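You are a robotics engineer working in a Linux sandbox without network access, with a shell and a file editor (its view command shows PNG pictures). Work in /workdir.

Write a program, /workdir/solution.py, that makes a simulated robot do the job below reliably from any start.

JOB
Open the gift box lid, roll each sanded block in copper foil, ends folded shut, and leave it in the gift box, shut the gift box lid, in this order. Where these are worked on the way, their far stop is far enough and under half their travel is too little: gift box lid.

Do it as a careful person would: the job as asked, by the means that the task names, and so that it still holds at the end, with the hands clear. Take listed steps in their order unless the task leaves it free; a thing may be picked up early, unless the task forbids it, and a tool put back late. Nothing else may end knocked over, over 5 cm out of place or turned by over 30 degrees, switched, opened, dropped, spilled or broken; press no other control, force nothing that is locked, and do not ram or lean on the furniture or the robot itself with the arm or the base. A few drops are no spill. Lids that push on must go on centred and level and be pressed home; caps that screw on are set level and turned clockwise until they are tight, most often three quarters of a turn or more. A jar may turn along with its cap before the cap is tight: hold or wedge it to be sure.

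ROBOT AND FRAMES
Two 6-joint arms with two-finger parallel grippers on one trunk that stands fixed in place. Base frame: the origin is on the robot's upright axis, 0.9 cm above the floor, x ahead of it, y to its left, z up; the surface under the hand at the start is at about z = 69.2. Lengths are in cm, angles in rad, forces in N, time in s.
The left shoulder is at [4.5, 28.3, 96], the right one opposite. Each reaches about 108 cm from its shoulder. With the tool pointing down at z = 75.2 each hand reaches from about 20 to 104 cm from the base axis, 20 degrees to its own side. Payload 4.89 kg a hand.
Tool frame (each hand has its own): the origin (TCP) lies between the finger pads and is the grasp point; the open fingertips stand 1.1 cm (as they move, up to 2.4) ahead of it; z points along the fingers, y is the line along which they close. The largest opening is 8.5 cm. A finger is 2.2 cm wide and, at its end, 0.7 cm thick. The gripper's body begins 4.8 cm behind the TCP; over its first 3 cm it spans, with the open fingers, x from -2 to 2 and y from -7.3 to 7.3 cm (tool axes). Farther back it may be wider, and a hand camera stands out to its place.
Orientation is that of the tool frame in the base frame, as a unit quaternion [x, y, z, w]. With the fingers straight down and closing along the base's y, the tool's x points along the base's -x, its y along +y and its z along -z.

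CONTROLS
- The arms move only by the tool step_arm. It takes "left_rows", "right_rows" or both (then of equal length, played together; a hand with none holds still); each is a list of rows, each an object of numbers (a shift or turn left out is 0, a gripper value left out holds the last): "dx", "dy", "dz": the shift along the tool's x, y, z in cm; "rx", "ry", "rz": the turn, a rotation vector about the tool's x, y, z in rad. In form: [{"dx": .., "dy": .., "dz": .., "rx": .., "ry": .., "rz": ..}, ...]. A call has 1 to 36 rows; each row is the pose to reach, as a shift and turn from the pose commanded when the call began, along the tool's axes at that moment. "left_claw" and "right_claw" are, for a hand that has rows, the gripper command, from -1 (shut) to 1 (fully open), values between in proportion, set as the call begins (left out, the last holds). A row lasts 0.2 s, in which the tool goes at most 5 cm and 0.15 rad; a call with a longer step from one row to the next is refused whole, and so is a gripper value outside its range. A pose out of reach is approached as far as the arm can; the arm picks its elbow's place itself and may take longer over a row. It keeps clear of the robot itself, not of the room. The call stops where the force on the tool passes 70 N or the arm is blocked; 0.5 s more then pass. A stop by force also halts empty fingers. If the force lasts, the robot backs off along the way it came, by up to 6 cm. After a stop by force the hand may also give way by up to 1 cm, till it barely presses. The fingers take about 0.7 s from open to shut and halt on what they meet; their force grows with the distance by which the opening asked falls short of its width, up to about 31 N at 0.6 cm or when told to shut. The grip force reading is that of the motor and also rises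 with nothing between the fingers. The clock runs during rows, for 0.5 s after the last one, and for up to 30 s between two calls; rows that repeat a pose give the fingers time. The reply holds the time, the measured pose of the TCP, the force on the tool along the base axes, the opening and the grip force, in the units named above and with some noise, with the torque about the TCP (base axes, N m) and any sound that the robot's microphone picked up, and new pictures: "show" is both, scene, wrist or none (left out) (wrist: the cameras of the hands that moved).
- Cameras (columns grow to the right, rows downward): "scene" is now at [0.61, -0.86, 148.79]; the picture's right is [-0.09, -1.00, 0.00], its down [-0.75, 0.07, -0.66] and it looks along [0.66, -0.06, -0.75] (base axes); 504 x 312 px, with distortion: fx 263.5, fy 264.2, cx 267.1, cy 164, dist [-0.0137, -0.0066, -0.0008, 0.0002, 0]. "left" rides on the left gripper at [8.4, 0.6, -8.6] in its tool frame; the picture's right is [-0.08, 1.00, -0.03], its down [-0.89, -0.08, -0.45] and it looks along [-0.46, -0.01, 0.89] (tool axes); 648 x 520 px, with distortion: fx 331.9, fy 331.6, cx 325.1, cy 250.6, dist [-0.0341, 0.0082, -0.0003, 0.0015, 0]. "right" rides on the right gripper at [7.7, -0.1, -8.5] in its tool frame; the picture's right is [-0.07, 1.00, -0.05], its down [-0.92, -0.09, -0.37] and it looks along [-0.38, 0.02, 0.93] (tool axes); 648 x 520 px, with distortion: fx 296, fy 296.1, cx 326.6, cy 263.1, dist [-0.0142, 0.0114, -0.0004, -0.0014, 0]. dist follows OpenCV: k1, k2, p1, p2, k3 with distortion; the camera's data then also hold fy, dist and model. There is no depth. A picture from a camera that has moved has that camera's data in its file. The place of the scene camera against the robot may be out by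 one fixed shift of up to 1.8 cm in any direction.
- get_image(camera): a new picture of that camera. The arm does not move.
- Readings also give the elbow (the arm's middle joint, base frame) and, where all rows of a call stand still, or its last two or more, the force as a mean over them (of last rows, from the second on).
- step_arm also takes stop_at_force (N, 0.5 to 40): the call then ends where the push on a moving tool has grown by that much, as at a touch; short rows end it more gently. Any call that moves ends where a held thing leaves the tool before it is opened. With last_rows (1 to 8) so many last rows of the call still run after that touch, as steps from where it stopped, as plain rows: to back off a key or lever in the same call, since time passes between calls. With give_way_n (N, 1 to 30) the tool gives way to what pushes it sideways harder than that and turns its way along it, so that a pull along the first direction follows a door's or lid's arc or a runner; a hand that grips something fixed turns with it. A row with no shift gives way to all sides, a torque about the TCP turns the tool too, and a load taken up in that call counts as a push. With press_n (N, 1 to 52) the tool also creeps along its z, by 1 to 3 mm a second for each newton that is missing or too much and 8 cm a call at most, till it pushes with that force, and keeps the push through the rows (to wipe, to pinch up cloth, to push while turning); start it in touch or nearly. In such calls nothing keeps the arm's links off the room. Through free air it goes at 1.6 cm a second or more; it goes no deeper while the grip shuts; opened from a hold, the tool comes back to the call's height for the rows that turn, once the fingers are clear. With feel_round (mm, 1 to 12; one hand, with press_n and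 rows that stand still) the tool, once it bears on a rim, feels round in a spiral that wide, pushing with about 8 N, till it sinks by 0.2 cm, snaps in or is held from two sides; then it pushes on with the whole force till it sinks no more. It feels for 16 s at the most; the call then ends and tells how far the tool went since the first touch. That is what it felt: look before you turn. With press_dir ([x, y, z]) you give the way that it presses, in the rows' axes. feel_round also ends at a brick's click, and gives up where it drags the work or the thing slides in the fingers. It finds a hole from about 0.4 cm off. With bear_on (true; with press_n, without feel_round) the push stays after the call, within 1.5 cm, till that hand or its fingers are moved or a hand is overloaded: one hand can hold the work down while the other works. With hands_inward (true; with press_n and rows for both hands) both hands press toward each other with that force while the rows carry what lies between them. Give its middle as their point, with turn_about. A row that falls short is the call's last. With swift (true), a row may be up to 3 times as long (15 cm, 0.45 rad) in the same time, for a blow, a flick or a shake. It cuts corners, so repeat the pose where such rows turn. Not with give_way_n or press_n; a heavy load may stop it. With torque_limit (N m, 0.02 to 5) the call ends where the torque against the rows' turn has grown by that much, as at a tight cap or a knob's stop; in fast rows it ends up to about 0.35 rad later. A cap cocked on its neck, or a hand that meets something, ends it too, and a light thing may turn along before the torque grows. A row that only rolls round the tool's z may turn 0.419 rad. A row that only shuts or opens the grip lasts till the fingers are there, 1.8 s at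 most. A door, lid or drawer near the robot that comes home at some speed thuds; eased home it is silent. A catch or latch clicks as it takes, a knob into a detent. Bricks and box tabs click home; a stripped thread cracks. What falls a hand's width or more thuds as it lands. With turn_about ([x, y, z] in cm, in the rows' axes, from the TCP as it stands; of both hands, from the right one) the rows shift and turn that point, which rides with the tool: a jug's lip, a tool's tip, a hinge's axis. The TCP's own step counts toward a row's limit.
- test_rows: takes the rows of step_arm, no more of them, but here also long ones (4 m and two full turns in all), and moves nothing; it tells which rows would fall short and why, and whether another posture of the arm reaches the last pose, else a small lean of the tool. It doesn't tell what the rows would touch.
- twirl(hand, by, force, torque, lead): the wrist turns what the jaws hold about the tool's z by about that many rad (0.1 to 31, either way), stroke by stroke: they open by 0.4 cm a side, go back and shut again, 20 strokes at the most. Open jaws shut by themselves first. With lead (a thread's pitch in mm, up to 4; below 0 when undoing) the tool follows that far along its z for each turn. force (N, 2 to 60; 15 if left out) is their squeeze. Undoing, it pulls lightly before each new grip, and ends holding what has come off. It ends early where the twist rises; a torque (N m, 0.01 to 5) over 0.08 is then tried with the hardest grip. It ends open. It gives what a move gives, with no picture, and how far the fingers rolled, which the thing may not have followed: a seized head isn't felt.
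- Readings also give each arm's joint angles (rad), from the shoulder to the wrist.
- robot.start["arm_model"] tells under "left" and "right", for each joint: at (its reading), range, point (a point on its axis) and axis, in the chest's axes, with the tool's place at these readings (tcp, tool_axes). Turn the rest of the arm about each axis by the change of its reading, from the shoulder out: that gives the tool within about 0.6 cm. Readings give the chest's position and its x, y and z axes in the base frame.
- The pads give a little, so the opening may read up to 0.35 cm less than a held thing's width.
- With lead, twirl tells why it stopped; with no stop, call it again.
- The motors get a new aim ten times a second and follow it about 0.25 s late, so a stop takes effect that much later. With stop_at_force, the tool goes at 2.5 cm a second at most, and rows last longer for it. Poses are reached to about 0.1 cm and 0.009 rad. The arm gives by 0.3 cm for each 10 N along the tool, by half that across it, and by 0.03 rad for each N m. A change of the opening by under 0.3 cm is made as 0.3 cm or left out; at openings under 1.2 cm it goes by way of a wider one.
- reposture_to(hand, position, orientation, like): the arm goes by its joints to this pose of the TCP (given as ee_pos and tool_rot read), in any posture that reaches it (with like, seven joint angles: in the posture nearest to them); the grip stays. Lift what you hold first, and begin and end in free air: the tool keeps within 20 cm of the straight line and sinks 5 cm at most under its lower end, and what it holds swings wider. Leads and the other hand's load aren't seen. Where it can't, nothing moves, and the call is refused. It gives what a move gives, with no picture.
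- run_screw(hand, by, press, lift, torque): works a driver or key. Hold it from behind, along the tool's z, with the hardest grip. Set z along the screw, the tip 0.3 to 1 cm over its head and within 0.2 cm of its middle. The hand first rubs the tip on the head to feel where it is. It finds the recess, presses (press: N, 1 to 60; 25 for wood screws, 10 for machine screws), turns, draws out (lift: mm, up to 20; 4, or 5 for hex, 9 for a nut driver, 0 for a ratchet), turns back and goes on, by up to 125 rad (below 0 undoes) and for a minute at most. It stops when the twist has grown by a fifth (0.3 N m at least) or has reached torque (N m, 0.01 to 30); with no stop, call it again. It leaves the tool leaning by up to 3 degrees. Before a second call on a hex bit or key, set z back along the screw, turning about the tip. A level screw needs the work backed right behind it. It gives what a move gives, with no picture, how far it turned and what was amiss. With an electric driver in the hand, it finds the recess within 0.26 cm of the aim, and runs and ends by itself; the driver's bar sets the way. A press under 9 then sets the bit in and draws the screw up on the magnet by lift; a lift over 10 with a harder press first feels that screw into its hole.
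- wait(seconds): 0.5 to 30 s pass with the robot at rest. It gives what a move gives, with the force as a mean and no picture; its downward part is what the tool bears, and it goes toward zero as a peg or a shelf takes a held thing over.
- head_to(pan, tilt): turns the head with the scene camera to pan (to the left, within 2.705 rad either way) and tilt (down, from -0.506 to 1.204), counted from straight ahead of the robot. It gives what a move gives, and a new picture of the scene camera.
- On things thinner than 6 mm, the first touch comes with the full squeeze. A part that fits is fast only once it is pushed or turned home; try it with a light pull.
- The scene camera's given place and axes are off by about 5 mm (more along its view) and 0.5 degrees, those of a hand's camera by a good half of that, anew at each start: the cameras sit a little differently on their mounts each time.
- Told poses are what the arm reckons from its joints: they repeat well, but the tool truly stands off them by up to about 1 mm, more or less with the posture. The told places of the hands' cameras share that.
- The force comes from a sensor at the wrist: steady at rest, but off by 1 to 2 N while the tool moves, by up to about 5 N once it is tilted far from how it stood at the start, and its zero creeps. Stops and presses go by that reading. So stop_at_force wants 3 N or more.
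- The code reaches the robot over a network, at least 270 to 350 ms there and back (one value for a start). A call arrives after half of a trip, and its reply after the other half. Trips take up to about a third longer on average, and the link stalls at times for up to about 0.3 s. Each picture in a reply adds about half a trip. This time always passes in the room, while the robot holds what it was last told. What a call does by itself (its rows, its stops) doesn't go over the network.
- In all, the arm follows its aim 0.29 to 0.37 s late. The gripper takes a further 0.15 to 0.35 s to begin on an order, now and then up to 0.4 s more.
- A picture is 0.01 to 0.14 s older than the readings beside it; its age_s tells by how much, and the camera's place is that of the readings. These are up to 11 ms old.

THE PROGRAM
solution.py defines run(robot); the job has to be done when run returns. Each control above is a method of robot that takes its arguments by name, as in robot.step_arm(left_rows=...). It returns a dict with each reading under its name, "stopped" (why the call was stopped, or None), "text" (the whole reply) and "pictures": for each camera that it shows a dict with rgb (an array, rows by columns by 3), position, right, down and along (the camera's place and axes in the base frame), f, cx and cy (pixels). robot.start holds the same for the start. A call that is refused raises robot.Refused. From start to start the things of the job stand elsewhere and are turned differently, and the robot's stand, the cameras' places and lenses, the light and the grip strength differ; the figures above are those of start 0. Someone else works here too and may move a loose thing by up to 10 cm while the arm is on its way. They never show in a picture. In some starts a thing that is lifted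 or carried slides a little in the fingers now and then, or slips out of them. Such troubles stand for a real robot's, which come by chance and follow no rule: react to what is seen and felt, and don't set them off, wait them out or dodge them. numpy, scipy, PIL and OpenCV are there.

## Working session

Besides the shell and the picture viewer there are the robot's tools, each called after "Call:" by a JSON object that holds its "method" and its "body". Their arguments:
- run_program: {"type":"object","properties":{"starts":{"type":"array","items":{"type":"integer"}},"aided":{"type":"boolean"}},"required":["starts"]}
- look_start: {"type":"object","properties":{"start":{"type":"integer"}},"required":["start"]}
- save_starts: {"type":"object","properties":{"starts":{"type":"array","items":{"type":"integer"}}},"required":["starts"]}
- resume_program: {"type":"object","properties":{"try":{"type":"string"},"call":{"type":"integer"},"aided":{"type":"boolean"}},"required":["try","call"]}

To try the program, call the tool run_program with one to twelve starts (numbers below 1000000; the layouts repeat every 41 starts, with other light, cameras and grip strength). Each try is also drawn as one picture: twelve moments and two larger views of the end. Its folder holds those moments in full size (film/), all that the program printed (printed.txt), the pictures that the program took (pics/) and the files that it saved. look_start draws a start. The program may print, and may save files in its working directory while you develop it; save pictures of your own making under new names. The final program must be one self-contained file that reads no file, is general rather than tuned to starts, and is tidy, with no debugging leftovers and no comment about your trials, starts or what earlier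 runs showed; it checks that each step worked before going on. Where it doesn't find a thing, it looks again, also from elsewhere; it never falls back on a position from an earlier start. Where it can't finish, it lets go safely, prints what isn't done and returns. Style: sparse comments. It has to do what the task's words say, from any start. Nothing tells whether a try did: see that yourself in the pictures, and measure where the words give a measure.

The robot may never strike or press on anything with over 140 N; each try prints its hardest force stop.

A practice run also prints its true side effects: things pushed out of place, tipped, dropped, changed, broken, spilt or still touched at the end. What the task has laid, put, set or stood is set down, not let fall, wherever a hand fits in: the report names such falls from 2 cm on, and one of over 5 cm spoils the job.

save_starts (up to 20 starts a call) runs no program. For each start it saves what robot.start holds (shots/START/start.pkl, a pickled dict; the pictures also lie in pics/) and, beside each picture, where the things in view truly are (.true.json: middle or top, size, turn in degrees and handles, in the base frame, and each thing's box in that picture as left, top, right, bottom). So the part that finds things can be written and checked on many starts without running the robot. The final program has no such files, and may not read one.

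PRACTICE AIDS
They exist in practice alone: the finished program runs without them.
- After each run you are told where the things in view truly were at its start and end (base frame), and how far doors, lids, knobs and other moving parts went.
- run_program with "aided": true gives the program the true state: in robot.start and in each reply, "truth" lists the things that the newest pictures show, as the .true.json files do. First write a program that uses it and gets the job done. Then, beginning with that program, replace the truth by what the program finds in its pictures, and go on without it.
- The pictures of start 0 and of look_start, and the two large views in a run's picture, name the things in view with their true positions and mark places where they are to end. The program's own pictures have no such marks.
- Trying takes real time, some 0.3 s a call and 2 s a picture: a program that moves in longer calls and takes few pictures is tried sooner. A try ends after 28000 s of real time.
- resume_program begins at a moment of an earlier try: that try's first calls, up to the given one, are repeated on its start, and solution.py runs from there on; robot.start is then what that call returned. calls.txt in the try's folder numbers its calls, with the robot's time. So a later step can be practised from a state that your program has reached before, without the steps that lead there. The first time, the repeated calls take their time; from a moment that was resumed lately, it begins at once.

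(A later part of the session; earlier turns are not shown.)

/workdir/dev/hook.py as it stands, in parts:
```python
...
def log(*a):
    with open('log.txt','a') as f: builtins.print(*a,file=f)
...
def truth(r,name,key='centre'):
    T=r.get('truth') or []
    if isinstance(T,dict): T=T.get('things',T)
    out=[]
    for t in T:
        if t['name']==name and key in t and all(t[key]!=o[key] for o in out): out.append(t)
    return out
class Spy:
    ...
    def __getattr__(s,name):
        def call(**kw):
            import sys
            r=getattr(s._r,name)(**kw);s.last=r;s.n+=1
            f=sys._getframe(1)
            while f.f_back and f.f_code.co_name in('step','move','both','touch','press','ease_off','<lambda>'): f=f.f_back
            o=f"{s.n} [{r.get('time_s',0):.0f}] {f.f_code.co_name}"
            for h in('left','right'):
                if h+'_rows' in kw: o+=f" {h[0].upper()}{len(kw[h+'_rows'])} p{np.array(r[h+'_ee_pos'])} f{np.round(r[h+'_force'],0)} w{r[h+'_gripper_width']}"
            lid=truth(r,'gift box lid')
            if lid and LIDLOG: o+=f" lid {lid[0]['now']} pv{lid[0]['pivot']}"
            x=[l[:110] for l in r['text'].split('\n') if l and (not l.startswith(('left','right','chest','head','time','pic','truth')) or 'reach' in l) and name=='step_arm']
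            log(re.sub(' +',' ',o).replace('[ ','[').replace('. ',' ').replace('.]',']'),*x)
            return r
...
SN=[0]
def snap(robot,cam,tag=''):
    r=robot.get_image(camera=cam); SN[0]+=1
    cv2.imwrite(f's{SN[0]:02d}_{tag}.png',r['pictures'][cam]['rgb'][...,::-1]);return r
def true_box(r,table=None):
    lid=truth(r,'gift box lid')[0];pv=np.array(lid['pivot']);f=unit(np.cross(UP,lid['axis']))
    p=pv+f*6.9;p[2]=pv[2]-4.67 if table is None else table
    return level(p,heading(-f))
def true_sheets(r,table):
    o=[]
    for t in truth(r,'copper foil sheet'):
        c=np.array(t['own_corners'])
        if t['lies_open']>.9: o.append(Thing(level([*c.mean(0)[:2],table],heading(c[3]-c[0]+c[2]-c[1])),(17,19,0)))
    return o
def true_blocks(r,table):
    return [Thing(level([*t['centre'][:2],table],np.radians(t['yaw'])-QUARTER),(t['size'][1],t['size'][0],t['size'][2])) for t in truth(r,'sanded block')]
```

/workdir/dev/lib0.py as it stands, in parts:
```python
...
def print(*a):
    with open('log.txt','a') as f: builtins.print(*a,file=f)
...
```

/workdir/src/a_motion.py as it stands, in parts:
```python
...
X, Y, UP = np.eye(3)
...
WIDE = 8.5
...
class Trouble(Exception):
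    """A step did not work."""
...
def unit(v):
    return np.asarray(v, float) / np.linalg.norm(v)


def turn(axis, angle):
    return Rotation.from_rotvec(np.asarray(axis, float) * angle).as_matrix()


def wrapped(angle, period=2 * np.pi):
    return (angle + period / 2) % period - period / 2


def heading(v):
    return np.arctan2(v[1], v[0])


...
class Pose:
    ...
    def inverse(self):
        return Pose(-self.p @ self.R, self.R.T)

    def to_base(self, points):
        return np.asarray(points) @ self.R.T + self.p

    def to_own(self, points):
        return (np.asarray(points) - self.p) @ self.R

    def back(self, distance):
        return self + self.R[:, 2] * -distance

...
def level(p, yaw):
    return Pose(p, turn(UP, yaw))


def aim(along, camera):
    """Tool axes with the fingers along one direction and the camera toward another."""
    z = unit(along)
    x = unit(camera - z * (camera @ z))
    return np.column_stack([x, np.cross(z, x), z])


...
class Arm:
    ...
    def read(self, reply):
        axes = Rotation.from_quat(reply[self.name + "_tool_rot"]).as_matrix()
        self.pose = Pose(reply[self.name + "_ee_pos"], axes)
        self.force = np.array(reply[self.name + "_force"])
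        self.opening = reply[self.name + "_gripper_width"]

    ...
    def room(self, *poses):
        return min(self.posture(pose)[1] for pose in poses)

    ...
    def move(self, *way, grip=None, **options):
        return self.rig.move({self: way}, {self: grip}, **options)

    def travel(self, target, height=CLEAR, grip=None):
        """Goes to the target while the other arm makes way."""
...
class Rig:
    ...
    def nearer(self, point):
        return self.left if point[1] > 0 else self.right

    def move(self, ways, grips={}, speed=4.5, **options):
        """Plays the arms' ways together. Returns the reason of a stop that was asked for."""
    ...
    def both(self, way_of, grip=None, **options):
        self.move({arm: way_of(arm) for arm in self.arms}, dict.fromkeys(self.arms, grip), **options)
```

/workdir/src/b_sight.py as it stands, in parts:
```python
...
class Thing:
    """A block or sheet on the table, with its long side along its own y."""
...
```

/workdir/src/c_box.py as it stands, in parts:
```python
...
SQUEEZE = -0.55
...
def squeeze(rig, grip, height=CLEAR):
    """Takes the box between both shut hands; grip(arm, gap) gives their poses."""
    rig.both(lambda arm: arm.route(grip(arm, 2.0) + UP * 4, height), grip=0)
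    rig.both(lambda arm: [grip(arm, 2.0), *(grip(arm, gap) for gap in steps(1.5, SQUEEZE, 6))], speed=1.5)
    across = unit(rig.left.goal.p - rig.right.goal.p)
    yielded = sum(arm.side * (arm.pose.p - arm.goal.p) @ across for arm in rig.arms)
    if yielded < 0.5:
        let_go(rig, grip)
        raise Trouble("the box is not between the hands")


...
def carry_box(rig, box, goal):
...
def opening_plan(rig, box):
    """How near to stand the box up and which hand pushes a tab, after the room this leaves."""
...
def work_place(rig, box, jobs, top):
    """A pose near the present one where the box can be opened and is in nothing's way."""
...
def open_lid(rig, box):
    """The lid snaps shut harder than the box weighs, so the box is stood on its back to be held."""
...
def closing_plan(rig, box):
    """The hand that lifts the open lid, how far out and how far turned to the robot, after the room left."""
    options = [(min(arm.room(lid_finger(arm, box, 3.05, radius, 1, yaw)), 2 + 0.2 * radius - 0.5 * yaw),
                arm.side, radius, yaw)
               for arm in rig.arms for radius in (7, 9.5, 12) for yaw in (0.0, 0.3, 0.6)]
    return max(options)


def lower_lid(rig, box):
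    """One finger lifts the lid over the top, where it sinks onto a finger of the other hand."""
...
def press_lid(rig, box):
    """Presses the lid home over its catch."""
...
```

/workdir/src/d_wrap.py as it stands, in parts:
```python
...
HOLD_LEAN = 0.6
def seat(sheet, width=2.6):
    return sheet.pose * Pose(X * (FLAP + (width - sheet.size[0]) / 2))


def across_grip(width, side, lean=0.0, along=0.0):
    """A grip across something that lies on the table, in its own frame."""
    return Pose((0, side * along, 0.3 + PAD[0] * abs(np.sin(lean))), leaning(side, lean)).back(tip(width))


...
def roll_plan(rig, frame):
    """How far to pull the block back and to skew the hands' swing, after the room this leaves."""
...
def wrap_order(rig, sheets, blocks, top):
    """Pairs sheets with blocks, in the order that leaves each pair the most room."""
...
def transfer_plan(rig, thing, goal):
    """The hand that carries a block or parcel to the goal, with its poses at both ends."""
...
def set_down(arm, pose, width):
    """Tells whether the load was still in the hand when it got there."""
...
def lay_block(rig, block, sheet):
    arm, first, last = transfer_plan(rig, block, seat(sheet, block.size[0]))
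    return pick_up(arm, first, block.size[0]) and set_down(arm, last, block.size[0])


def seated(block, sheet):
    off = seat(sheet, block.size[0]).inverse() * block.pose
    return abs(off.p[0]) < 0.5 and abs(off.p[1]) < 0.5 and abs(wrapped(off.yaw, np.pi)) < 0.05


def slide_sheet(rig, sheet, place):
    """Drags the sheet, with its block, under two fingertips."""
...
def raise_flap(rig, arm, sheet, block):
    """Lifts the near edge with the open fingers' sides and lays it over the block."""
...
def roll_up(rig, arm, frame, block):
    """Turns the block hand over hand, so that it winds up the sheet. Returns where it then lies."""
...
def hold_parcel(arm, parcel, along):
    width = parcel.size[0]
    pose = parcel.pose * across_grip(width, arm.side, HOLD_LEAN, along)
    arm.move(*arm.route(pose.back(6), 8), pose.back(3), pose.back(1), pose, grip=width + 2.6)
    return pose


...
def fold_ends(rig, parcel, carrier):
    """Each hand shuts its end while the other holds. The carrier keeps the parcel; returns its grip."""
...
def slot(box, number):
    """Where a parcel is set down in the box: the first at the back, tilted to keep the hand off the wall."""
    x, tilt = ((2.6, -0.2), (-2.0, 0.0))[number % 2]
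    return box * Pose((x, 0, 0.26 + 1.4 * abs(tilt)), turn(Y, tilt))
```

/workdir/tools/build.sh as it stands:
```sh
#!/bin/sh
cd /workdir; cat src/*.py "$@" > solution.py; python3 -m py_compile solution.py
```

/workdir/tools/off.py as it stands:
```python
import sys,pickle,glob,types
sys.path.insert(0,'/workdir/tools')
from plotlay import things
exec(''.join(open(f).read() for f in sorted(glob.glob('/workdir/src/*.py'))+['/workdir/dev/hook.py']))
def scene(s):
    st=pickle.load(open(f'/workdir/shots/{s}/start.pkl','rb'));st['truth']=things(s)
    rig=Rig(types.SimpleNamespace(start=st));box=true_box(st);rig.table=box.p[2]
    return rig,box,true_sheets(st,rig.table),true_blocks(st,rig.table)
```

View /tmp/m.png

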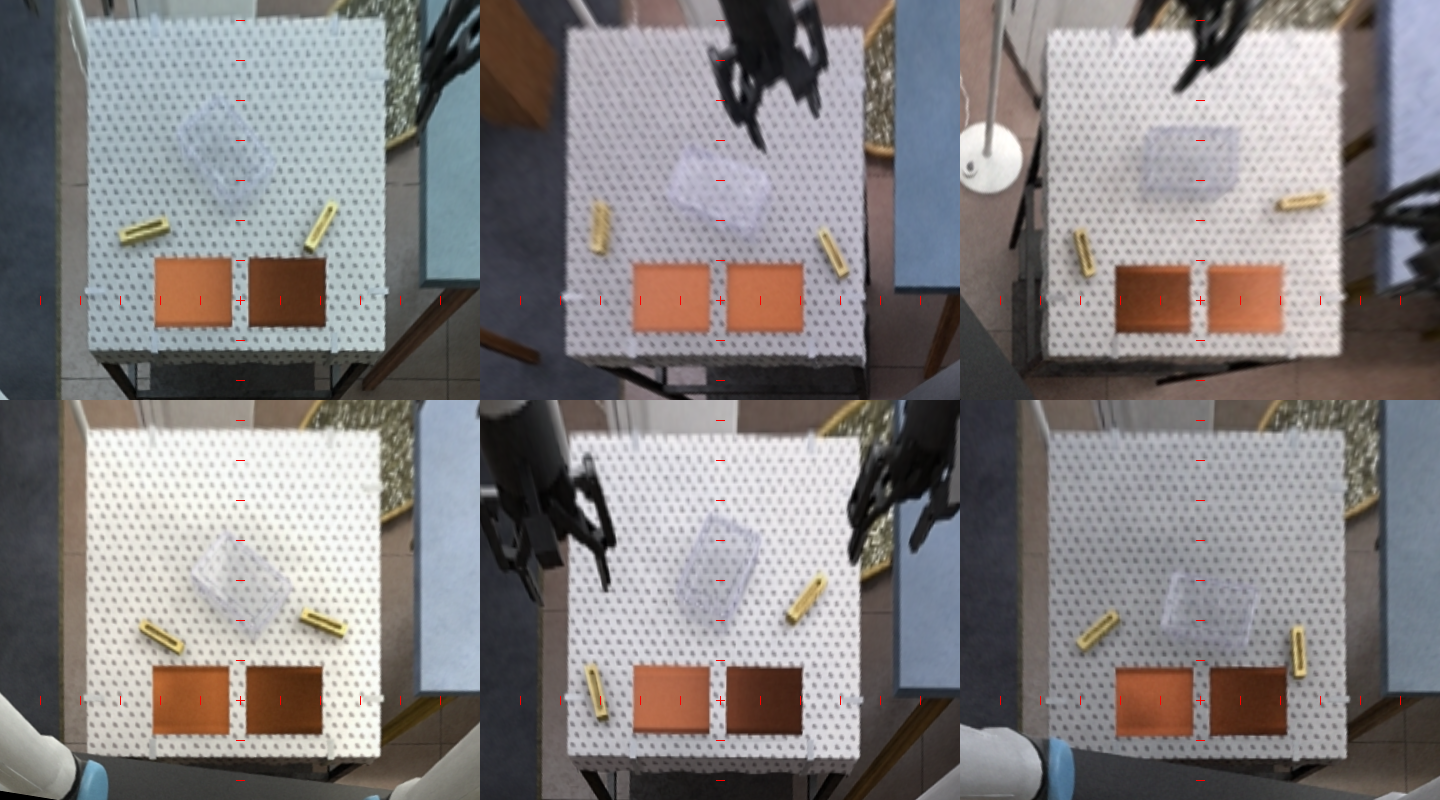

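```bash
cd /workdir
cat > src/e_main.py <<'E'
# ---------------------------------------------------------------- the job

def near(pose, goal, distance, angle):
    return np.hypot(*(pose.p - goal.p)[:2]) < distance and abs(wrapped(pose.yaw - goal.yaw)) < angle


def open_box(rig, eye, jobs):
    place = None
    for _ in range(7):
        box, is_open = eye.find_box()
        if is_open:
            return
        place = place or work_place(rig, box, jobs, eye.top)
        try:
            if near(box, place, 1.0, 0.13):
                open_lid(rig, box)
            else:
                carry_box(rig, box, place)
        except Trouble:
            rig.withdraw()
    raise Trouble("the lid does not open")


def make_ready(rig, eye, sheet, block, place):
    """Lays the block on the sheet, and the sheet where it can be rolled."""
    slides = 0
    for _ in range(9):
        sheet = eye.find_sheet(sheet)
        block = eye.find_block(block)
        if not seated(block, sheet):
            if lay_block(rig, block, sheet):
                block = Thing(seat(sheet), block.size)
        elif slides < 2 and not near(sheet.pose, place, 1.2, 0.05):
            slide_sheet(rig, sheet, place)
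            sheet, slides = Thing(place, sheet.size), slides + 1
            block = Thing(seat(sheet), block.size)
        else:
            return sheet, block
    raise Trouble("a block does not lie right on its sheet")


def wrap(rig, eye, sheet, block, place):
    for _ in range(3):
        sheet, block = make_ready(rig, eye, sheet, block, place)
        arm = rig.nearer(sheet.pose.p)
        frame = raise_flap(rig, arm, sheet, block)
        if not eye.foil_before(frame):
            return Thing(roll_up(rig, arm, frame, block), block.size + (0.2, 0, 0.2))
    raise Trouble("the edge of a sheet does not come up")


def pack(rig, eye, parcel, number):
    box, _ = eye.find_box()
    parcel = eye.find_parcel(parcel)
    width, goal = parcel.size[0], slot(box, number)
    carrier = max(rig.arms, key=lambda arm: arm.room(goal * across_grip(width, arm.side, HOLD_LEAN, 3.5) + UP * 8))
    grip = fold_ends(rig, parcel, carrier)
    set_down(carrier, goal * grip, width)


def shut_box(rig, eye):
    for _ in range(4):
        box, is_open = eye.find_box()
        try:
            if not is_open:
                return press_lid(rig, box)
            lower_lid(rig, box)
        except Trouble:
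            rig.withdraw()
    raise Trouble("the lid does not shut")


def run(robot):
    rig = Rig(robot)
    eye = Eye(rig)
    jobs = wrap_order(rig, *eye.survey(), eye.top)
    open_box(rig, eye, jobs)
    for number, job in enumerate(jobs):
        pack(rig, eye, wrap(rig, eye, *job), number)
    shut_box(rig, eye)
    rig.withdraw()


E
python3 - <<'E'
p='/workdir/src/a_motion.py';s=open(p).read()
s=s.rstrip('\n')+'''

    def withdraw(self):
        """Lets go where the hands are and lifts them clear."""
        for arm in self.arms:
            arm.goal = arm.pose
            rise = max(0, self.table + 20 - arm.pose.p[2])
            arm.move(3, arm.goal.back(min(rise, 3)), arm.goal.back(min(rise, 3)) + UP * rise, speed=2.5,
                     grip=arm.opening + 1.2 * (arm.opening > 0.5))
            arm.goal = arm.pose


'''
open(p,'w').write(s)
p='/workdir/src/c_box.py';s=open(p).read()
a=s.index("    rig.both(lambda arm: [grip(arm, 2.0), *(grip");b=s.index("    across = unit(rig.left.goal.p")
s=s[:a]+'''    if rig.both(lambda arm: [grip(arm, 2.0)], speed=0.5, stop_at_force=10):
        raise Trouble("there is no room beside the box")
    rig.both(lambda arm: [grip(arm, SQUEEZE)], speed=0.4)
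'''+s[b:]
open(p,'w').write(s)
p='/workdir/src/a_motion.py';s=open(p).read()
s=s.replace("        self.move({arm: way_of(arm) for arm in self.arms}, dict","        return self.move({arm: way_of(arm) for arm in self.arms}, dict")
open(p,'w').write(s)
E
cat > dev/eye.py <<'E'
# ================= aided eye
import pickle
def true_top(sh):
    F=level((sh[0].pose.p+sh[1].pose.p)/2,sh[0].pose.yaw)
    return F.to_base([(-14,-36,0),(67,-36,0),(67,38,0),(-14,38,0)])[:,:2]
class Eye:
    def __init__(s,rig): s.rig=rig;s.seen=None
    def survey(s):
        r=s.rig.robot.start;s.box=true_box(r);s.rig.table=s.box.p[2]
        sh=true_sheets(r,s.rig.table);s.top=true_top(sh)
        return sh,true_blocks(r,s.rig.table)
    def view(s,point,tag,distance=18):
        rig=s.rig
        if s.seen and s.seen[0]==rig.robot.n and np.linalg.norm(s.seen[1]-point)<5: return s.seen[2]
        arm=rig.nearer(point)
        for lean in(0,-.25,-.5,-.75):
            pose=Pose(point,turn(Y,lean)@aim(-UP,-X)).back(distance)
            if arm.room(pose)>1: break
        arm.travel(pose,grip=WIDE)
        r=snap(rig.robot,arm.name,tag);s.seen=rig.robot.n,point,r
        pickle.dump(({k:v for k,v in r['pictures'][arm.name].items() if k!='rgb'},r.get('truth'),arm.name,arm.pose.p,arm.pose.R,rig.table),open(f's{SN[0]:02d}_{tag}.pkl','wb'))
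        return r
    def find_box(s):
        r=s.view(s.box.p,'box',22);b=true_box(r,s.rig.table);lid=truth(r,'gift box lid')[0]
        log('SEE box moved',s.box.to_own(b.p)[:2],'at',b.p[:2],round(b.yaw,2),'lid',lid['now'],'dz',round(lid['pivot'][2]-4.67-s.rig.table,1));s.box=b
        return b,lid['now']>90
    def pick(s,things,old,tag):
        t=min(things or [old],key=lambda t:np.linalg.norm(t.pose.p-old.pose.p))
        log('SEE',tag,old.pose.to_own(t.pose.p)[:2],round(wrapped(t.pose.yaw-old.pose.yaw,np.pi),3),'' if things else 'NONE');return t
    def find_sheet(s,old):
        r=s.view(old.pose.p,'sheet');o=[]
        for t in truth(r,'copper foil sheet'):
            c=np.array(t['own_corners']);o.append(Thing(level([*c.mean(0)[:2],s.rig.table],heading(c[3]-c[0]+c[2]-c[1])),(17,19,0)))
        return s.pick(o,old,'sheet')
    def find_block(s,old): return s.pick(true_blocks(s.view(old.pose.p,'block'),s.rig.table),old,'block')
    def corners(s,r,frame,tag):
        f=min(truth(r,'copper foil sheet'),key=lambda x:np.linalg.norm(x['centre']-frame.p));c=frame.to_own(f['own_corners'])
        log('SEE',tag,*np.round(c,1),[np.round(frame.to_own(b['centre']),1) for b in truth(r,'sanded block') if np.linalg.norm(b['centre']-frame.p)<8]);return c
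    def foil_before(s,frame): return s.corners(s.view(frame.p,'flap'),frame,'flap')[:2,0].max()<-3.5
    def find_parcel(s,old): s.corners(s.view(old.pose.p,'tube'),old.pose,'tube');return old
E
cat > /tmp/t1.py <<'E'
import time
exec(open('/workdir/tools/off.py').read());exec(open('/workdir/dev/eye.py').read())
f=lambda P:f"({P.p[0]:.0f},{P.p[1]:.0f},{np.degrees(P.yaw):.0f})"
for s in map(int,sys.argv[1:]) if sys.argv[1:] else range(41):
    rig,box,sh,bl=scene(s);top=true_top(sh);t=time.time()
    jobs=wrap_order(rig,sh,bl,top);o=[]
    for S,B,P in jobs:
        arm,a,b=transfer_plan(rig,B,seat(S));r=roll_plan(rig,seat(Thing(P,S.size)))
        o.append(f"{f(S.pose)}{'' if near(S.pose,P,1.2,.05) else '>'+f(P)} {r[0]:.1f}/{r[1]}/{r[2]} {arm.name[0]}{arm.room(a+UP*9,b):.0f}")
    g=work_place(rig,box,jobs,top);c=closing_plan(rig,g)
    print(s,*o,'X',f(box),f(g),f"{opening_plan(rig,g)[0]:.1f} {c[0]:.1f}/{c[2]}/{c[3]} t{time.time()-t:.0f}")
E
python3 /tmp/t1.py
```

```text
0 (57,9,-8) 5.5/0/0 l21 (54,-14,-8) 2.7/0/0 r15 X (76,5,-24) (76,5,0) 3.6 4.2/12/0.3 t0
1 (55,16,-6) 0.6/0/0 l6 (53,-7,-6) 2.1/0/0 r15 X (79,1,137) (79,1,0) 4.1 4.1/12/0.6 t0
2 (56,1,12) 3.6/0/0 r17 (51,24,12)>(53,16,12) 1.1/0/0 l21 X (71,21,5) (71,21,10) 4.1 4.4/12/0.0 t1
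3 (61,5,2) 2.8/0/0 l19 (62,-18,2)>(62,-16,2) 1.1/5.5/0 r21 X (87,-10,151) (87,-10,0) 2.1 3.1/9.5/0.6 t0
4 (58,11,2) 2.7/0/0 l21 (58,-12,2) 2.6/0/0 r14 X (87,4,-47) (87,4,0) 2.5 3.1/7/0.6 t0
5 (68,8,9) 1.9/5.5/-0.1 r6 (64,31,9)>(67,15,9) 1.3/5.5/-0.2 l6 X (91,21,-85) (87,15,0) 0.9 3.5/9.5/0.6 t4
6 (57,-4,-34)>(57,-4,-15) 1.5/0/0 r21 (69,16,-34)>(67,12,-15) 1.4/4/0 l2 X (80,-9,126) (80,-13,0) 4.3 4.2/12/0.3 t1
7 (63,16,-0) 0.9/5.5/-0.1 l9 (63,-7,-1) 2.5/2/0 r12 X (86,-3,-56) (86,-1,0) 4.3 3.1/7/0.6 t0
8 (56,-1,3) 4.9/0/0 r11 (55,22,3)>(55,16,3) 1.3/0/0 l21 X (82,12,-147) (82,12,0) 4.2 4.1/12/0.6 t1
9 (58,-1,10) 4.3/0/0 r4 (54,22,11)>(55,16,11) 1.1/2/0 l21 X (76,20,22) (76,20,0) 3.8 4.2/12/0.3 t1
10 (53,5,14) 2.1/0/0 r7 (47,27,14)>(52,16,14) 1.1/0/0 l21 X (72,16,-25) (74,14,0) 3.8 4.3/12/0.0 t1
11 (56,-3,54)>(56,-3,15) 1.5/0/0 l21 (75,-17,54)>(69,-12,15) 1.4/5.5/0 l1 X (80,18,-126) (80,18,0) 3.2 4.2/12/0.3 t1
12 (54,-4,8) 3.5/0/0 r15 (51,19,8)>(54,15,8) 1.7/0/0 l21 X (73,10,-6) (75,10,-6) 4.4 4.4/12/0.0 t0
13 (62,-5,-35)>(62,-5,-15) 1.5/2/0 r21 (75,14,-35)>(70,7,-15) 1.2/4/0 l10 X (84,-10,-124) (86,-12,0) 2.6 3.6/9.5/0.6 t2
14 (58,5,-11) 4.1/0/0 l12 (53,-18,-11) 0.4/2/0 r21 X (75,-16,-23) (75,-16,-10) 3.4 4.4/12/0.0 t0
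15 (53,7,-6) 2.0/0/0 l14 (50,-16,-7)>(52,-16,-7) 1.5/0/0 r21 X (76,-12,18) (76,-10,0) 5.9 4.2/12/0.3 t0
16 (35,13,7)>(53,15,7) 1.7/0/0 l21 (38,-10,6)>(52,-14,6) 1.1/0/0 r21 X (61,4,-33) (71,2,-10) 5.5 4.4/12/0.0 t1
17 (62,15,-5) 1.4/4/0 l17 (60,-8,-5) 1.4/0/0 r15 X (84,4,131) (84,4,0) 3.6 3.6/9.5/0.6 t0
18 (66,15,-10)>(66,13,-10) 1.4/5.5/0 l10 (62,-7,-10) 2.6/4/0 r21 X (81,-0,-9) (85,-0,0) 3.2 3.6/9.5/0.6 t0
19 (61,17,8) 1.1/5.5/-0.1 l8 (64,-6,8) 2.1/0/0 r5 X (85,4,-155) (85,4,0) 4.4 3.6/9.5/0.6 t0
20 (50,-2,2)>(52,-2,2) 1.3/0/0 r3 (49,21,2)>(54,15,2) 2.4/0/0 l7 X (72,7,7) (74,7,7) 3.3 4.4/12/0.0 t1
21 (68,11,-2) 2.1/5.5/-0.1 l11 (67,-12,-2) 1.5/5.5/-0.1 r3 X (88,5,166) (86,5,0) 3.2 3.1/7/0.6 t0
22 (57,15,8) 1.5/2/0 l21 (60,-8,8) 5.1/0/0 r12 X (82,16,8) (82,16,0) 3.1 4.1/12/0.6 t0
23 (54,11,-1) 3.1/0/0 l21 (54,-12,-1) 2.8/0/0 r20 X (77,1,-52) (77,1,0) 3.2 4.2/12/0.3 t0
24 (42,15,-9)>(53,13,-9) 2.5/0/0 l21 (38,-7,-10)>(52,-8,-10) 1.1/0/0 r13 X (60,-2,-26) (72,-2,0) 4.9 4.4/12/0.0 t1
25 (61,15,9) 2.6/5.5/-0.1 l21 (65,-7,9) 2.5/2/0 r9 X (84,9,66) (84,9,0) 4.9 3.6/9.5/0.6 t0
26 (55,5,-11) 3.7/0/0 r10 (59,28,-11)>(59,15,-11) 1.0/0/0 l20 X (85,18,-5) (85,18,-5) 1.7 3.6/9.5/0.6 t1
27 (56,-4,4) 5.4/0/0 r21 (55,19,5)>(55,15,5) 1.8/0/0 l21 X (79,11,-91) (79,11,0) 5.6 4.2/12/0.3 t0
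28 (66,9,-5) 1.2/4/0 l21 (64,-13,-5) 2.3/5.5/-0.1 r10 X (89,-3,100) (87,-1,0) 3.4 3.1/7/0.6 t0
29 (68,-9,-13) 2.8/5.5/-0.2 l5 (63,-31,-13)>(67,-14,-13) 1.1/5.5/-0.2 r13 X (93,-26,54) (87,-20,0) -0.1 3.6/9.5/0.6 t4
30 (67,8,-5) 2.1/5.5/0 l12 (65,-15,-5) 3.2/5.5/-0.2 r12 X (89,9,74) (87,5,0) 2.9 3.1/7/0.6 t0
31 (53,11,2) 1.9/0/0 l21 (54,-12,2) 2.8/0/0 r20 X (76,-2,63) (76,0,0) 4.2 4.2/12/0.3 t0
32 (63,16,8) 2.4/5.5/-0.2 l18 (67,-7,8) 1.1/2/0 r8 X (83,8,10) (85,8,0) 4.0 3.6/9.5/0.6 t0
33 (57,8,-14) 2.4/0/0 l8 (52,-15,-14) 1.1/0/0 r13 X (77,-19,-160) (77,-17,0) 3.2 4.2/12/0.3 t0
34 (67,5,-2) 2.2/4/0 l16 (66,-18,-2)>(66,-8,-2) 1.7/5.5/0 r11 X (87,-7,82) (87,1,0) 2.5 3.1/7/0.6 t1
35 (33,14,9)>(53,15,9) 1.7/0/0 l18 (36,-8,9)>(52,-6,9) 1.2/0/0 r21 X (54,4,-3) (74,4,-3) 4.6 4.4/12/0.0 t1
36 (51,11,1) 0.4/0/0 l21 (52,-12,1) 0.8/0/0 r11 X (75,7,-25) (75,7,0) 4.8 4.2/12/0.3 t0
37 (62,1,11) 3.1/0/0 r14 (57,23,11)>(58,17,11) 1.1/5.5/0 l21 X (91,23,150) (85,19,0) 2.1 3.6/9.5/0.6 t2
38 (65,7,-1) 1.3/2/0 l18 (65,-16,-1) 0.8/5.5/-0.1 r11 X (88,-2,-167) (88,-2,0) 2.1 3.0/7/0.6 t0
39 (63,17,-4)>(62,15,-4) 1.1/4/0 l19 (61,-6,-4) 2.1/0/0 r4 X (85,8,-53) (85,8,0) 4.1 3.6/9.5/0.6 t0
40 (58,5,10) 4.0/0/0 r10 (54,28,11)>(58,17,11) 1.4/5.5/0 l5 X (78,13,-10) (78,13,0) 3.4 4.2/12/0.3 t1
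```

```bash
cd /workdir && cat > dev/t_box.py <<'E'
def run(robot):
    robot=Spy(robot);rig=Rig(robot);eye=Eye(rig)
    jobs=wrap_order(rig,*eye.survey(),eye.top)
    try:
        open_box(rig,eye,jobs)
        for n,(sheet,block,place) in enumerate(jobs):
            sheet,block=make_ready(rig,eye,sheet,block,sheet.pose if n and sheet.pose.p[0]>45 else place)
            box,_=eye.find_box();w,goal=block.size[0],slot(box,n)
            c=max(rig.arms,key=lambda arm:arm.room(goal*across_grip(w,arm.side,HOLD_LEAN,3.5)+UP*8,block.pose*across_grip(w,arm.side,HOLD_LEAN,3.5)))
            c.travel(block.pose*across_grip(w,c.side,HOLD_LEAN,3.5).back(8))
            p=hold_parcel(c,block,3.5);c.move(grip=0)
            set_down(c,goal*block.pose.inverse()*p,w)
        box,_=eye.find_box();log('SEE in box',[box.to_own(b['centre']) for b in truth(eye.seen[2],'sanded block')])
        shut_box(rig,eye);eye.find_box()
    except Trouble as e: log('TROUBLE',e)
E
cat >> dev/hook.py <<'E'
_ti=Trouble.__init__
def _t(s,*a): log('RAISE',*a);_ti(s,*a)
Trouble.__init__=_t
E
sed -i "s/'ease_off','<lambda>')/'ease_off','<lambda>','travel')/" dev/hook.py
sed -i "s/x=\[l\[:110\] for l in/x=[re.sub(r'stopped in row (\\\\d+).*as much as was asked.*',r'touch\\\\1',l)[:150] for l in/" dev/hook.py; grep -n "x=\[" dev/hook.py
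tools/build.sh dev/hook.py dev/eye.py dev/t_box.py
```

```text
28:            x=[re.sub(r'stopped in row (\d+).*as much as was asked.*',r'touch\1',l)[:150] for l in r['text'].split('\n') if l and (not l.startswith(('left','right','chest','head','time','pic','truth')) or 'reach' in l) and name=='step_arm']
```

Call:
{"method": "run_program", "body": {"starts": [4,5,6,11,12,29,35,38], "aided": true}}

```text
start 4: the program ran to its end; ended at 485 s after 163 calls; force stops 0; side effects: none; picture: runs/053_start4/film.png
truly, at the start (base frame, cm): gift box lid middle [87.2, 4.2, 75.5], turned to -0.0 degrees (shut 0.0, open 175.0); gift box top [87.3, 4.1, 70.4], turned -137.0 degrees; copper foil sheet middle [57.5, 11.1, 70.2], its own corners [[48.7, 20.3, 70.4], [49.4, 1.3, 70.4], [66.3, 1.9, 70.4], [65.7, 20.9, 70.4]], 100% lying open; copper foil sheet middle [58.3, -11.9, 70.2], its own corners [[49.5, -2.7, 70.4], [50.1, -21.7, 70.4], [67.1, -21.1, 70.4], [66.5, -2.1, 70.4]], 100% lying open; sanded block middle [71.2, 23.3, 71.0], turned 109.0 degrees; sanded block middle [73.6, -19.3, 71.0], turned -28.0 degrees
truly, at the end (base frame, cm): gift box lid middle [87.8, 4.4, 75.8], turned to 2.9 degrees (shut 0.0, open 175.0); gift box top [87.9, 4.4, 70.4], turned -94.0 degrees; copper foil sheet middle [57.5, 11.1, 70.2], its own corners [[48.7, 20.3, 70.4], [49.4, 1.3, 70.4], [66.3, 1.9, 70.4], [65.7, 20.9, 70.4]], 100% lying open; copper foil sheet middle [58.3, -11.9, 70.2], its own corners [[49.5, -2.7, 70.4], [50.1, -21.7, 70.4], [67.1, -21.1, 70.4], [66.5, -2.1, 70.4]], 100% lying open; sanded block middle [71.2, 23.3, 71.0], turned 109.0 degrees; gift box middle [87.7, 4.4, 72.5], turned -94.0 degrees
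truly, parts that move: gift box lid turns from 0 (shut) to 175 (open) degrees: -0 at the start, -0 to 4.4 on the way, 2.9 at the end

start 5: the program ran to its end; ended at 572 s after 200 calls; force stops 0; side effects: none; picture: runs/053_start5/film.png
truly, at the start (base frame, cm): gift box lid middle [91.1, 21.0, 76.1], turned to -0.0 degrees (shut 0.0, open 175.0); gift box top [91.1, 20.9, 71.0], turned -176.0 degrees; copper foil sheet middle [64.3, 30.6, 70.8], its own corners [[54.5, 38.7, 71.0], [57.4, 19.9, 71.0], [74.1, 22.5, 71.0], [71.2, 41.3, 71.0]], 100% lying open; copper foil sheet middle [67.8, 7.9, 70.8], its own corners [[58.0, 16.0, 71.0], [60.9, -2.8, 71.0], [77.7, -0.2, 71.0], [74.8, 18.5, 71.0]], 100% lying open; sanded block middle [90.8, 49.2, 71.6], turned -150.0 degrees; sanded block middle [83.1, -4.8, 71.6], turned 87.0 degrees
truly, at the end (base frame, cm): gift box lid middle [72.8, 19.9, 76.1], turned to -0.0 degrees (shut 0.0, open 175.0); gift box top [72.9, 19.8, 71.1], turned -115.0 degrees; copper foil sheet middle [63.4, 31.5, 70.8], its own corners [[53.6, 39.6, 71.1], [56.4, 20.9, 71.1], [73.1, 23.4, 70.7], [70.4, 42.1, 71.0]], 100% lying open; copper foil sheet middle [66.5, 8.7, 70.8], its own corners [[56.6, 16.6, 71.2], [59.8, -2.1, 71.1], [76.6, 0.9, 70.9], [73.3, 19.6, 70.7]], 100% lying open; sanded block middle [74.4, 20.5, 72.0], turned 57.0 degrees; sanded block middle [77.8, 18.9, 72.0], turned 65.0 degrees; gift box middle [72.7, 19.9, 73.1], turned -115.0 degrees
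truly, parts that move: gift box lid turns from 0 (shut) to 175 (open) degrees: -0 at the start, -0 to 175 on the way, -0 at the end

start 6: the program ran to its end; ended at 512 s after 170 calls; force stops 0; side effects: none; picture: runs/053_start6/film.png
truly, at the start (base frame, cm): gift box lid middle [80.2, -8.7, 76.5], turned to -0.0 degrees (shut 0.0, open 175.0); gift box top [80.2, -8.6, 71.5], turned 36.0 degrees; copper foil sheet middle [69.4, 15.5, 71.2], its own corners [[67.6, 28.1, 71.5], [57.1, 12.3, 71.5], [71.2, 2.9, 71.5], [81.7, 18.7, 71.5]], 100% lying open; copper foil sheet middle [56.7, -3.6, 71.2], its own corners [[54.9, 9.0, 71.5], [44.3, -6.8, 71.5], [58.4, -16.3, 71.5], [69.0, -0.5, 71.5]], 100% lying open; sanded block middle [92.4, 20.4, 72.0], turned 143.0 degrees; sanded block middle [56.0, -23.5, 72.0], turned 174.0 degrees; gift box middle [80.3, -8.8, 73.5], turned 36.0 degrees
truly, at the end (base frame, cm): gift box lid middle [80.8, -12.5, 76.9], turned to 2.9 degrees (shut 0.0, open 175.0); gift box top [80.9, -12.5, 71.5], turned -84.0 degrees; copper foil sheet middle [69.4, 15.5, 71.2], its own corners [[67.6, 28.1, 71.5], [57.1, 12.3, 71.5], [71.2, 2.9, 71.5], [81.7, 18.7, 71.5]], 100% lying open; copper foil sheet middle [56.7, -3.6, 71.2], its own corners [[54.9, 9.0, 71.5], [44.3, -6.8, 71.5], [58.4, -16.3, 71.5], [69.0, -0.5, 71.5]], 100% lying open; sanded block middle [92.4, 20.4, 72.0], turned 143.0 degrees; sanded block middle [56.0, -23.5, 72.0], turned 174.0 degrees; gift box middle [80.7, -12.5, 73.5], turned -84.0 degrees
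truly, parts that move: gift box lid turns from 0 (shut) to 175 (open) degrees: -0 at the start, -0 to 4.3 on the way, 2.9 at the end

start 11: the program ran to its end; ended at 538 s after 172 calls; force stops 0; side effects: none; picture: runs/053_start11/film.png
truly, at the start (base frame, cm): gift box lid middle [79.8, 18.4, 75.2], turned to -0.0 degrees (shut 0.0, open 175.0); gift box top [79.7, 18.3, 70.2], turned 144.0 degrees; copper foil sheet middle [56.4, -3.1, 69.9], its own corners [[43.8, -4.5, 70.2], [59.2, -15.6, 70.2], [69.1, -1.8, 70.2], [53.7, 9.3, 70.2]], 100% lying open; copper foil sheet middle [75.1, -16.5, 69.9], its own corners [[62.5, -17.9, 70.2], [77.9, -29.0, 70.2], [87.8, -15.2, 70.2], [72.4, -4.1, 70.2]], 100% lying open; sanded block middle [48.7, 15.9, 70.8], turned 68.0 degrees; sanded block middle [99.6, -5.1, 70.8], turned -28.0 degrees
truly, at the end (base frame, cm): gift box lid middle [80.8, 18.2, 75.6], turned to 2.9 degrees (shut 0.0, open 175.0); gift box top [80.8, 18.2, 70.2], turned -95.0 degrees; copper foil sheet middle [56.4, -3.1, 69.9], its own corners [[43.8, -4.5, 70.2], [59.2, -15.6, 70.2], [69.1, -1.8, 70.2], [53.7, 9.3, 70.2]], 100% lying open; copper foil sheet middle [75.1, -16.5, 69.9], its own corners [[62.5, -17.9, 70.2], [77.9, -29.0, 70.2], [87.8, -15.2, 70.2], [72.4, -4.1, 70.2]], 100% lying open; sanded block middle [48.7, 15.9, 70.8], turned 68.0 degrees; sanded block middle [99.6, -5.1, 70.8], turned -28.0 degrees; gift box middle [80.6, 18.2, 72.2], turned -95.0 degrees
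truly, parts that move: gift box lid turns from 0 (shut) to 175 (open) degrees: -0 at the start, -0 to 4.4 on the way, 2.9 at the end

start 12: the program ran to its end; ended at 503 s after 164 calls; force stops 1, the hardest at 70 N; side effects: none; picture: runs/053_start12/film.png
truly, at the start (base frame, cm): gift box lid middle [72.8, 9.7, 75.7], turned to -0.0 degrees (shut 0.0, open 175.0); gift box top [72.9, 9.6, 70.7], turned -96.0 degrees; copper foil sheet middle [51.3, 19.0, 70.4], its own corners [[41.6, 27.2, 70.7], [44.2, 8.4, 70.7], [61.0, 10.7, 70.7], [58.4, 29.5, 70.7]], 100% lying open; copper foil sheet middle [54.4, -3.8, 70.4], its own corners [[44.8, 4.5, 70.7], [47.3, -14.4, 70.7], [64.1, -12.1, 70.7], [61.6, 6.7, 70.7]], 100% lying open; sanded block middle [58.2, 38.9, 71.3], turned -159.0 degrees; sanded block middle [76.4, -12.3, 71.3], turned -163.0 degrees
truly, at the end (base frame, cm): gift box lid middle [75.6, 9.4, 76.1], turned to 2.9 degrees (shut 0.0, open 175.0); gift box top [75.7, 9.4, 70.7], turned -98.0 degrees; copper foil sheet middle [51.3, 19.0, 70.4], its own corners [[41.6, 27.2, 70.7], [44.2, 8.4, 70.7], [61.0, 10.7, 70.7], [58.4, 29.5, 70.7]], 100% lying open; copper foil sheet middle [54.4, -3.8, 70.4], its own corners [[44.8, 4.5, 70.7], [47.3, -14.4, 70.7], [64.1, -12.1, 70.7], [61.6, 6.7, 70.7]], 100% lying open; sanded block middle [58.2, 38.9, 71.3], turned -159.0 degrees; sanded block middle [76.4, -12.3, 71.3], turned -163.0 degrees; gift box middle [75.5, 9.4, 72.7], turned -98.0 degrees
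truly, parts that move: gift box lid turns from 0 (shut) to 175 (open) degrees: -0 at the start, -0 to 4.7 on the way, 2.9 at the end

start 29: the program ran to its end; ended at 19 s after 5 calls; force stops 0; side effects: none; picture: runs/053_start29/film.png
truly, at the start (base frame, cm): gift box lid middle [92.6, -26.0, 76.0], turned to -0.0 degrees (shut 0.0, open 175.0); gift box top [92.7, -26.0, 70.9], turned -36.0 degrees; copper foil sheet middle [68.3, -8.7, 70.6], its own corners [[62.2, 2.5, 70.9], [57.9, -16.0, 70.9], [74.4, -19.8, 70.9], [78.8, -1.3, 70.9]], 100% lying open; copper foil sheet middle [63.1, -31.1, 70.6], its own corners [[57.0, -19.9, 70.9], [52.7, -38.4, 70.9], [69.2, -42.3, 70.9], [73.6, -23.8, 70.9]], 100% lying open; sanded block middle [73.2, 8.9, 71.5], turned 1.0 degrees; sanded block middle [84.6, -46.4, 71.5], turned -51.0 degrees
truly, at the end (base frame, cm): gift box lid middle [92.6, -26.0, 76.0], turned to -0.0 degrees (shut 0.0, open 175.0); gift box top [92.7, -26.0, 70.9], turned -36.0 degrees; copper foil sheet middle [68.3, -8.7, 70.6], its own corners [[62.2, 2.5, 70.9], [57.9, -16.0, 70.9], [74.4, -19.8, 70.9], [78.8, -1.3, 70.9]], 100% lying open; copper foil sheet middle [63.1, -31.1, 70.6], its own corners [[57.0, -19.9, 70.9], [52.7, -38.4, 70.9], [69.2, -42.3, 70.9], [73.6, -23.8, 70.9]], 100% lying open; sanded block middle [73.2, 8.9, 71.5], turned 1.0 degrees; sanded block middle [84.6, -46.4, 71.5], turned -51.0 degrees; gift box middle [92.6, -26.1, 72.9], turned -36.0 degrees
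truly, parts that move: gift box lid turns from 0 (shut) to 175 (open) degrees: -0 at the start, -0 to -0 on the way, -0 at the end

start 35: the program ran to its end; ended at 568 s after 186 calls; force stops 0; side effects: none; picture: runs/053_start35/film.png
truly, at the start (base frame, cm): gift box lid middle [53.6, 4.3, 76.0], turned to -0.0 degrees (shut 0.0, open 175.0); gift box top [53.7, 4.3, 71.0], turned -93.0 degrees; copper foil sheet middle [32.6, 14.2, 70.7], its own corners [[22.7, 22.3, 71.0], [25.8, 3.5, 71.0], [42.5, 6.2, 71.0], [39.5, 25.0, 71.0]], 100% lying open; copper foil sheet middle [36.3, -8.5, 70.7], its own corners [[26.4, -0.4, 71.0], [29.5, -19.2, 71.0], [46.2, -16.5, 71.0], [43.2, 2.3, 71.0]], 100% lying open; sanded block middle [47.2, 30.2, 71.5], turned -40.0 degrees; sanded block middle [49.5, -18.4, 71.5], turned 12.0 degrees
truly, at the end (base frame, cm): gift box lid middle [94.5, -1.4, 73.8], turned to 175.0 degrees (shut 0.0, open 175.0); gift box top [80.1, -2.8, 72.2], turned -85.0 degrees; copper foil sheet middle [52.7, 15.4, 70.7], its own corners [[42.9, 23.5, 71.0], [45.8, 4.7, 71.0], [62.5, 7.3, 71.0], [59.6, 26.1, 71.0]], 100% lying open; copper foil sheet middle [52.0, -5.9, 70.7], its own corners [[42.1, 2.1, 71.0], [45.2, -16.7, 71.0], [62.0, -13.9, 71.0], [58.9, 4.8, 71.0]], 100% lying open; sanded block middle [75.2, 4.1, 71.5], turned 85.0 degrees; sanded block middle [79.7, -2.9, 73.3], turned 96.0 degrees; gift box middle [80.3, -2.7, 74.3], turned -85.0 degrees
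truly, parts that move: gift box lid turns from 0 (shut) to 175 (open) degrees: -0 at the start, -0 to 175 on the way, 175 at the end

start 38: the program ran to its end; ended at 500 s after 171 calls; force stops 0; side effects: roll box tipped; picture: runs/053_start38/film.png
truly, at the start (base frame, cm): gift box lid middle [87.9, -1.6, 75.0], turned to -0.0 degrees (shut 0.0, open 175.0); gift box top [87.8, -1.6, 69.9], turned 104.0 degrees; copper foil sheet middle [64.7, 6.7, 69.7], its own corners [[56.4, 16.3, 69.9], [56.2, -2.7, 69.9], [73.1, -2.9, 69.9], [73.3, 16.1, 69.9]], 100% lying open; copper foil sheet middle [64.5, -16.3, 69.7], its own corners [[56.2, -6.7, 69.9], [55.9, -25.7, 69.9], [72.9, -25.9, 69.9], [73.1, -6.9, 69.9]], 100% lying open; sanded block middle [59.8, 22.3, 70.4], turned 36.0 degrees; sanded block middle [82.8, -18.7, 70.4], turned 12.0 degrees
truly, at the end (base frame, cm): gift box lid middle [91.6, 0.4, 70.2], turned to 118.2 degrees (shut 0.0, open 175.0); gift box top [78.0, -2.0, 75.6], turned -80.0 degrees; copper foil sheet middle [64.7, 6.7, 69.7], its own corners [[56.4, 16.3, 69.9], [56.2, -2.7, 69.9], [73.1, -2.9, 69.9], [73.3, 16.1, 69.9]], 100% lying open; copper foil sheet middle [64.5, -16.3, 69.7], its own corners [[56.2, -6.7, 69.9], [55.9, -25.7, 69.9], [72.9, -25.9, 69.9], [73.1, -6.9, 69.9]], 100% lying open; sanded block middle [59.8, 22.3, 70.4], turned 36.0 degrees; sanded block middle [82.8, -18.7, 70.4], turned 12.0 degrees; gift box middle [79.7, -1.7, 76.7], turned -80.0 degrees
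truly, parts that move: gift box lid turns from 0 (shut) to 175 (open) degrees: -0 at the start, -0 to 118.2 on the way, 118.2 at the end
```

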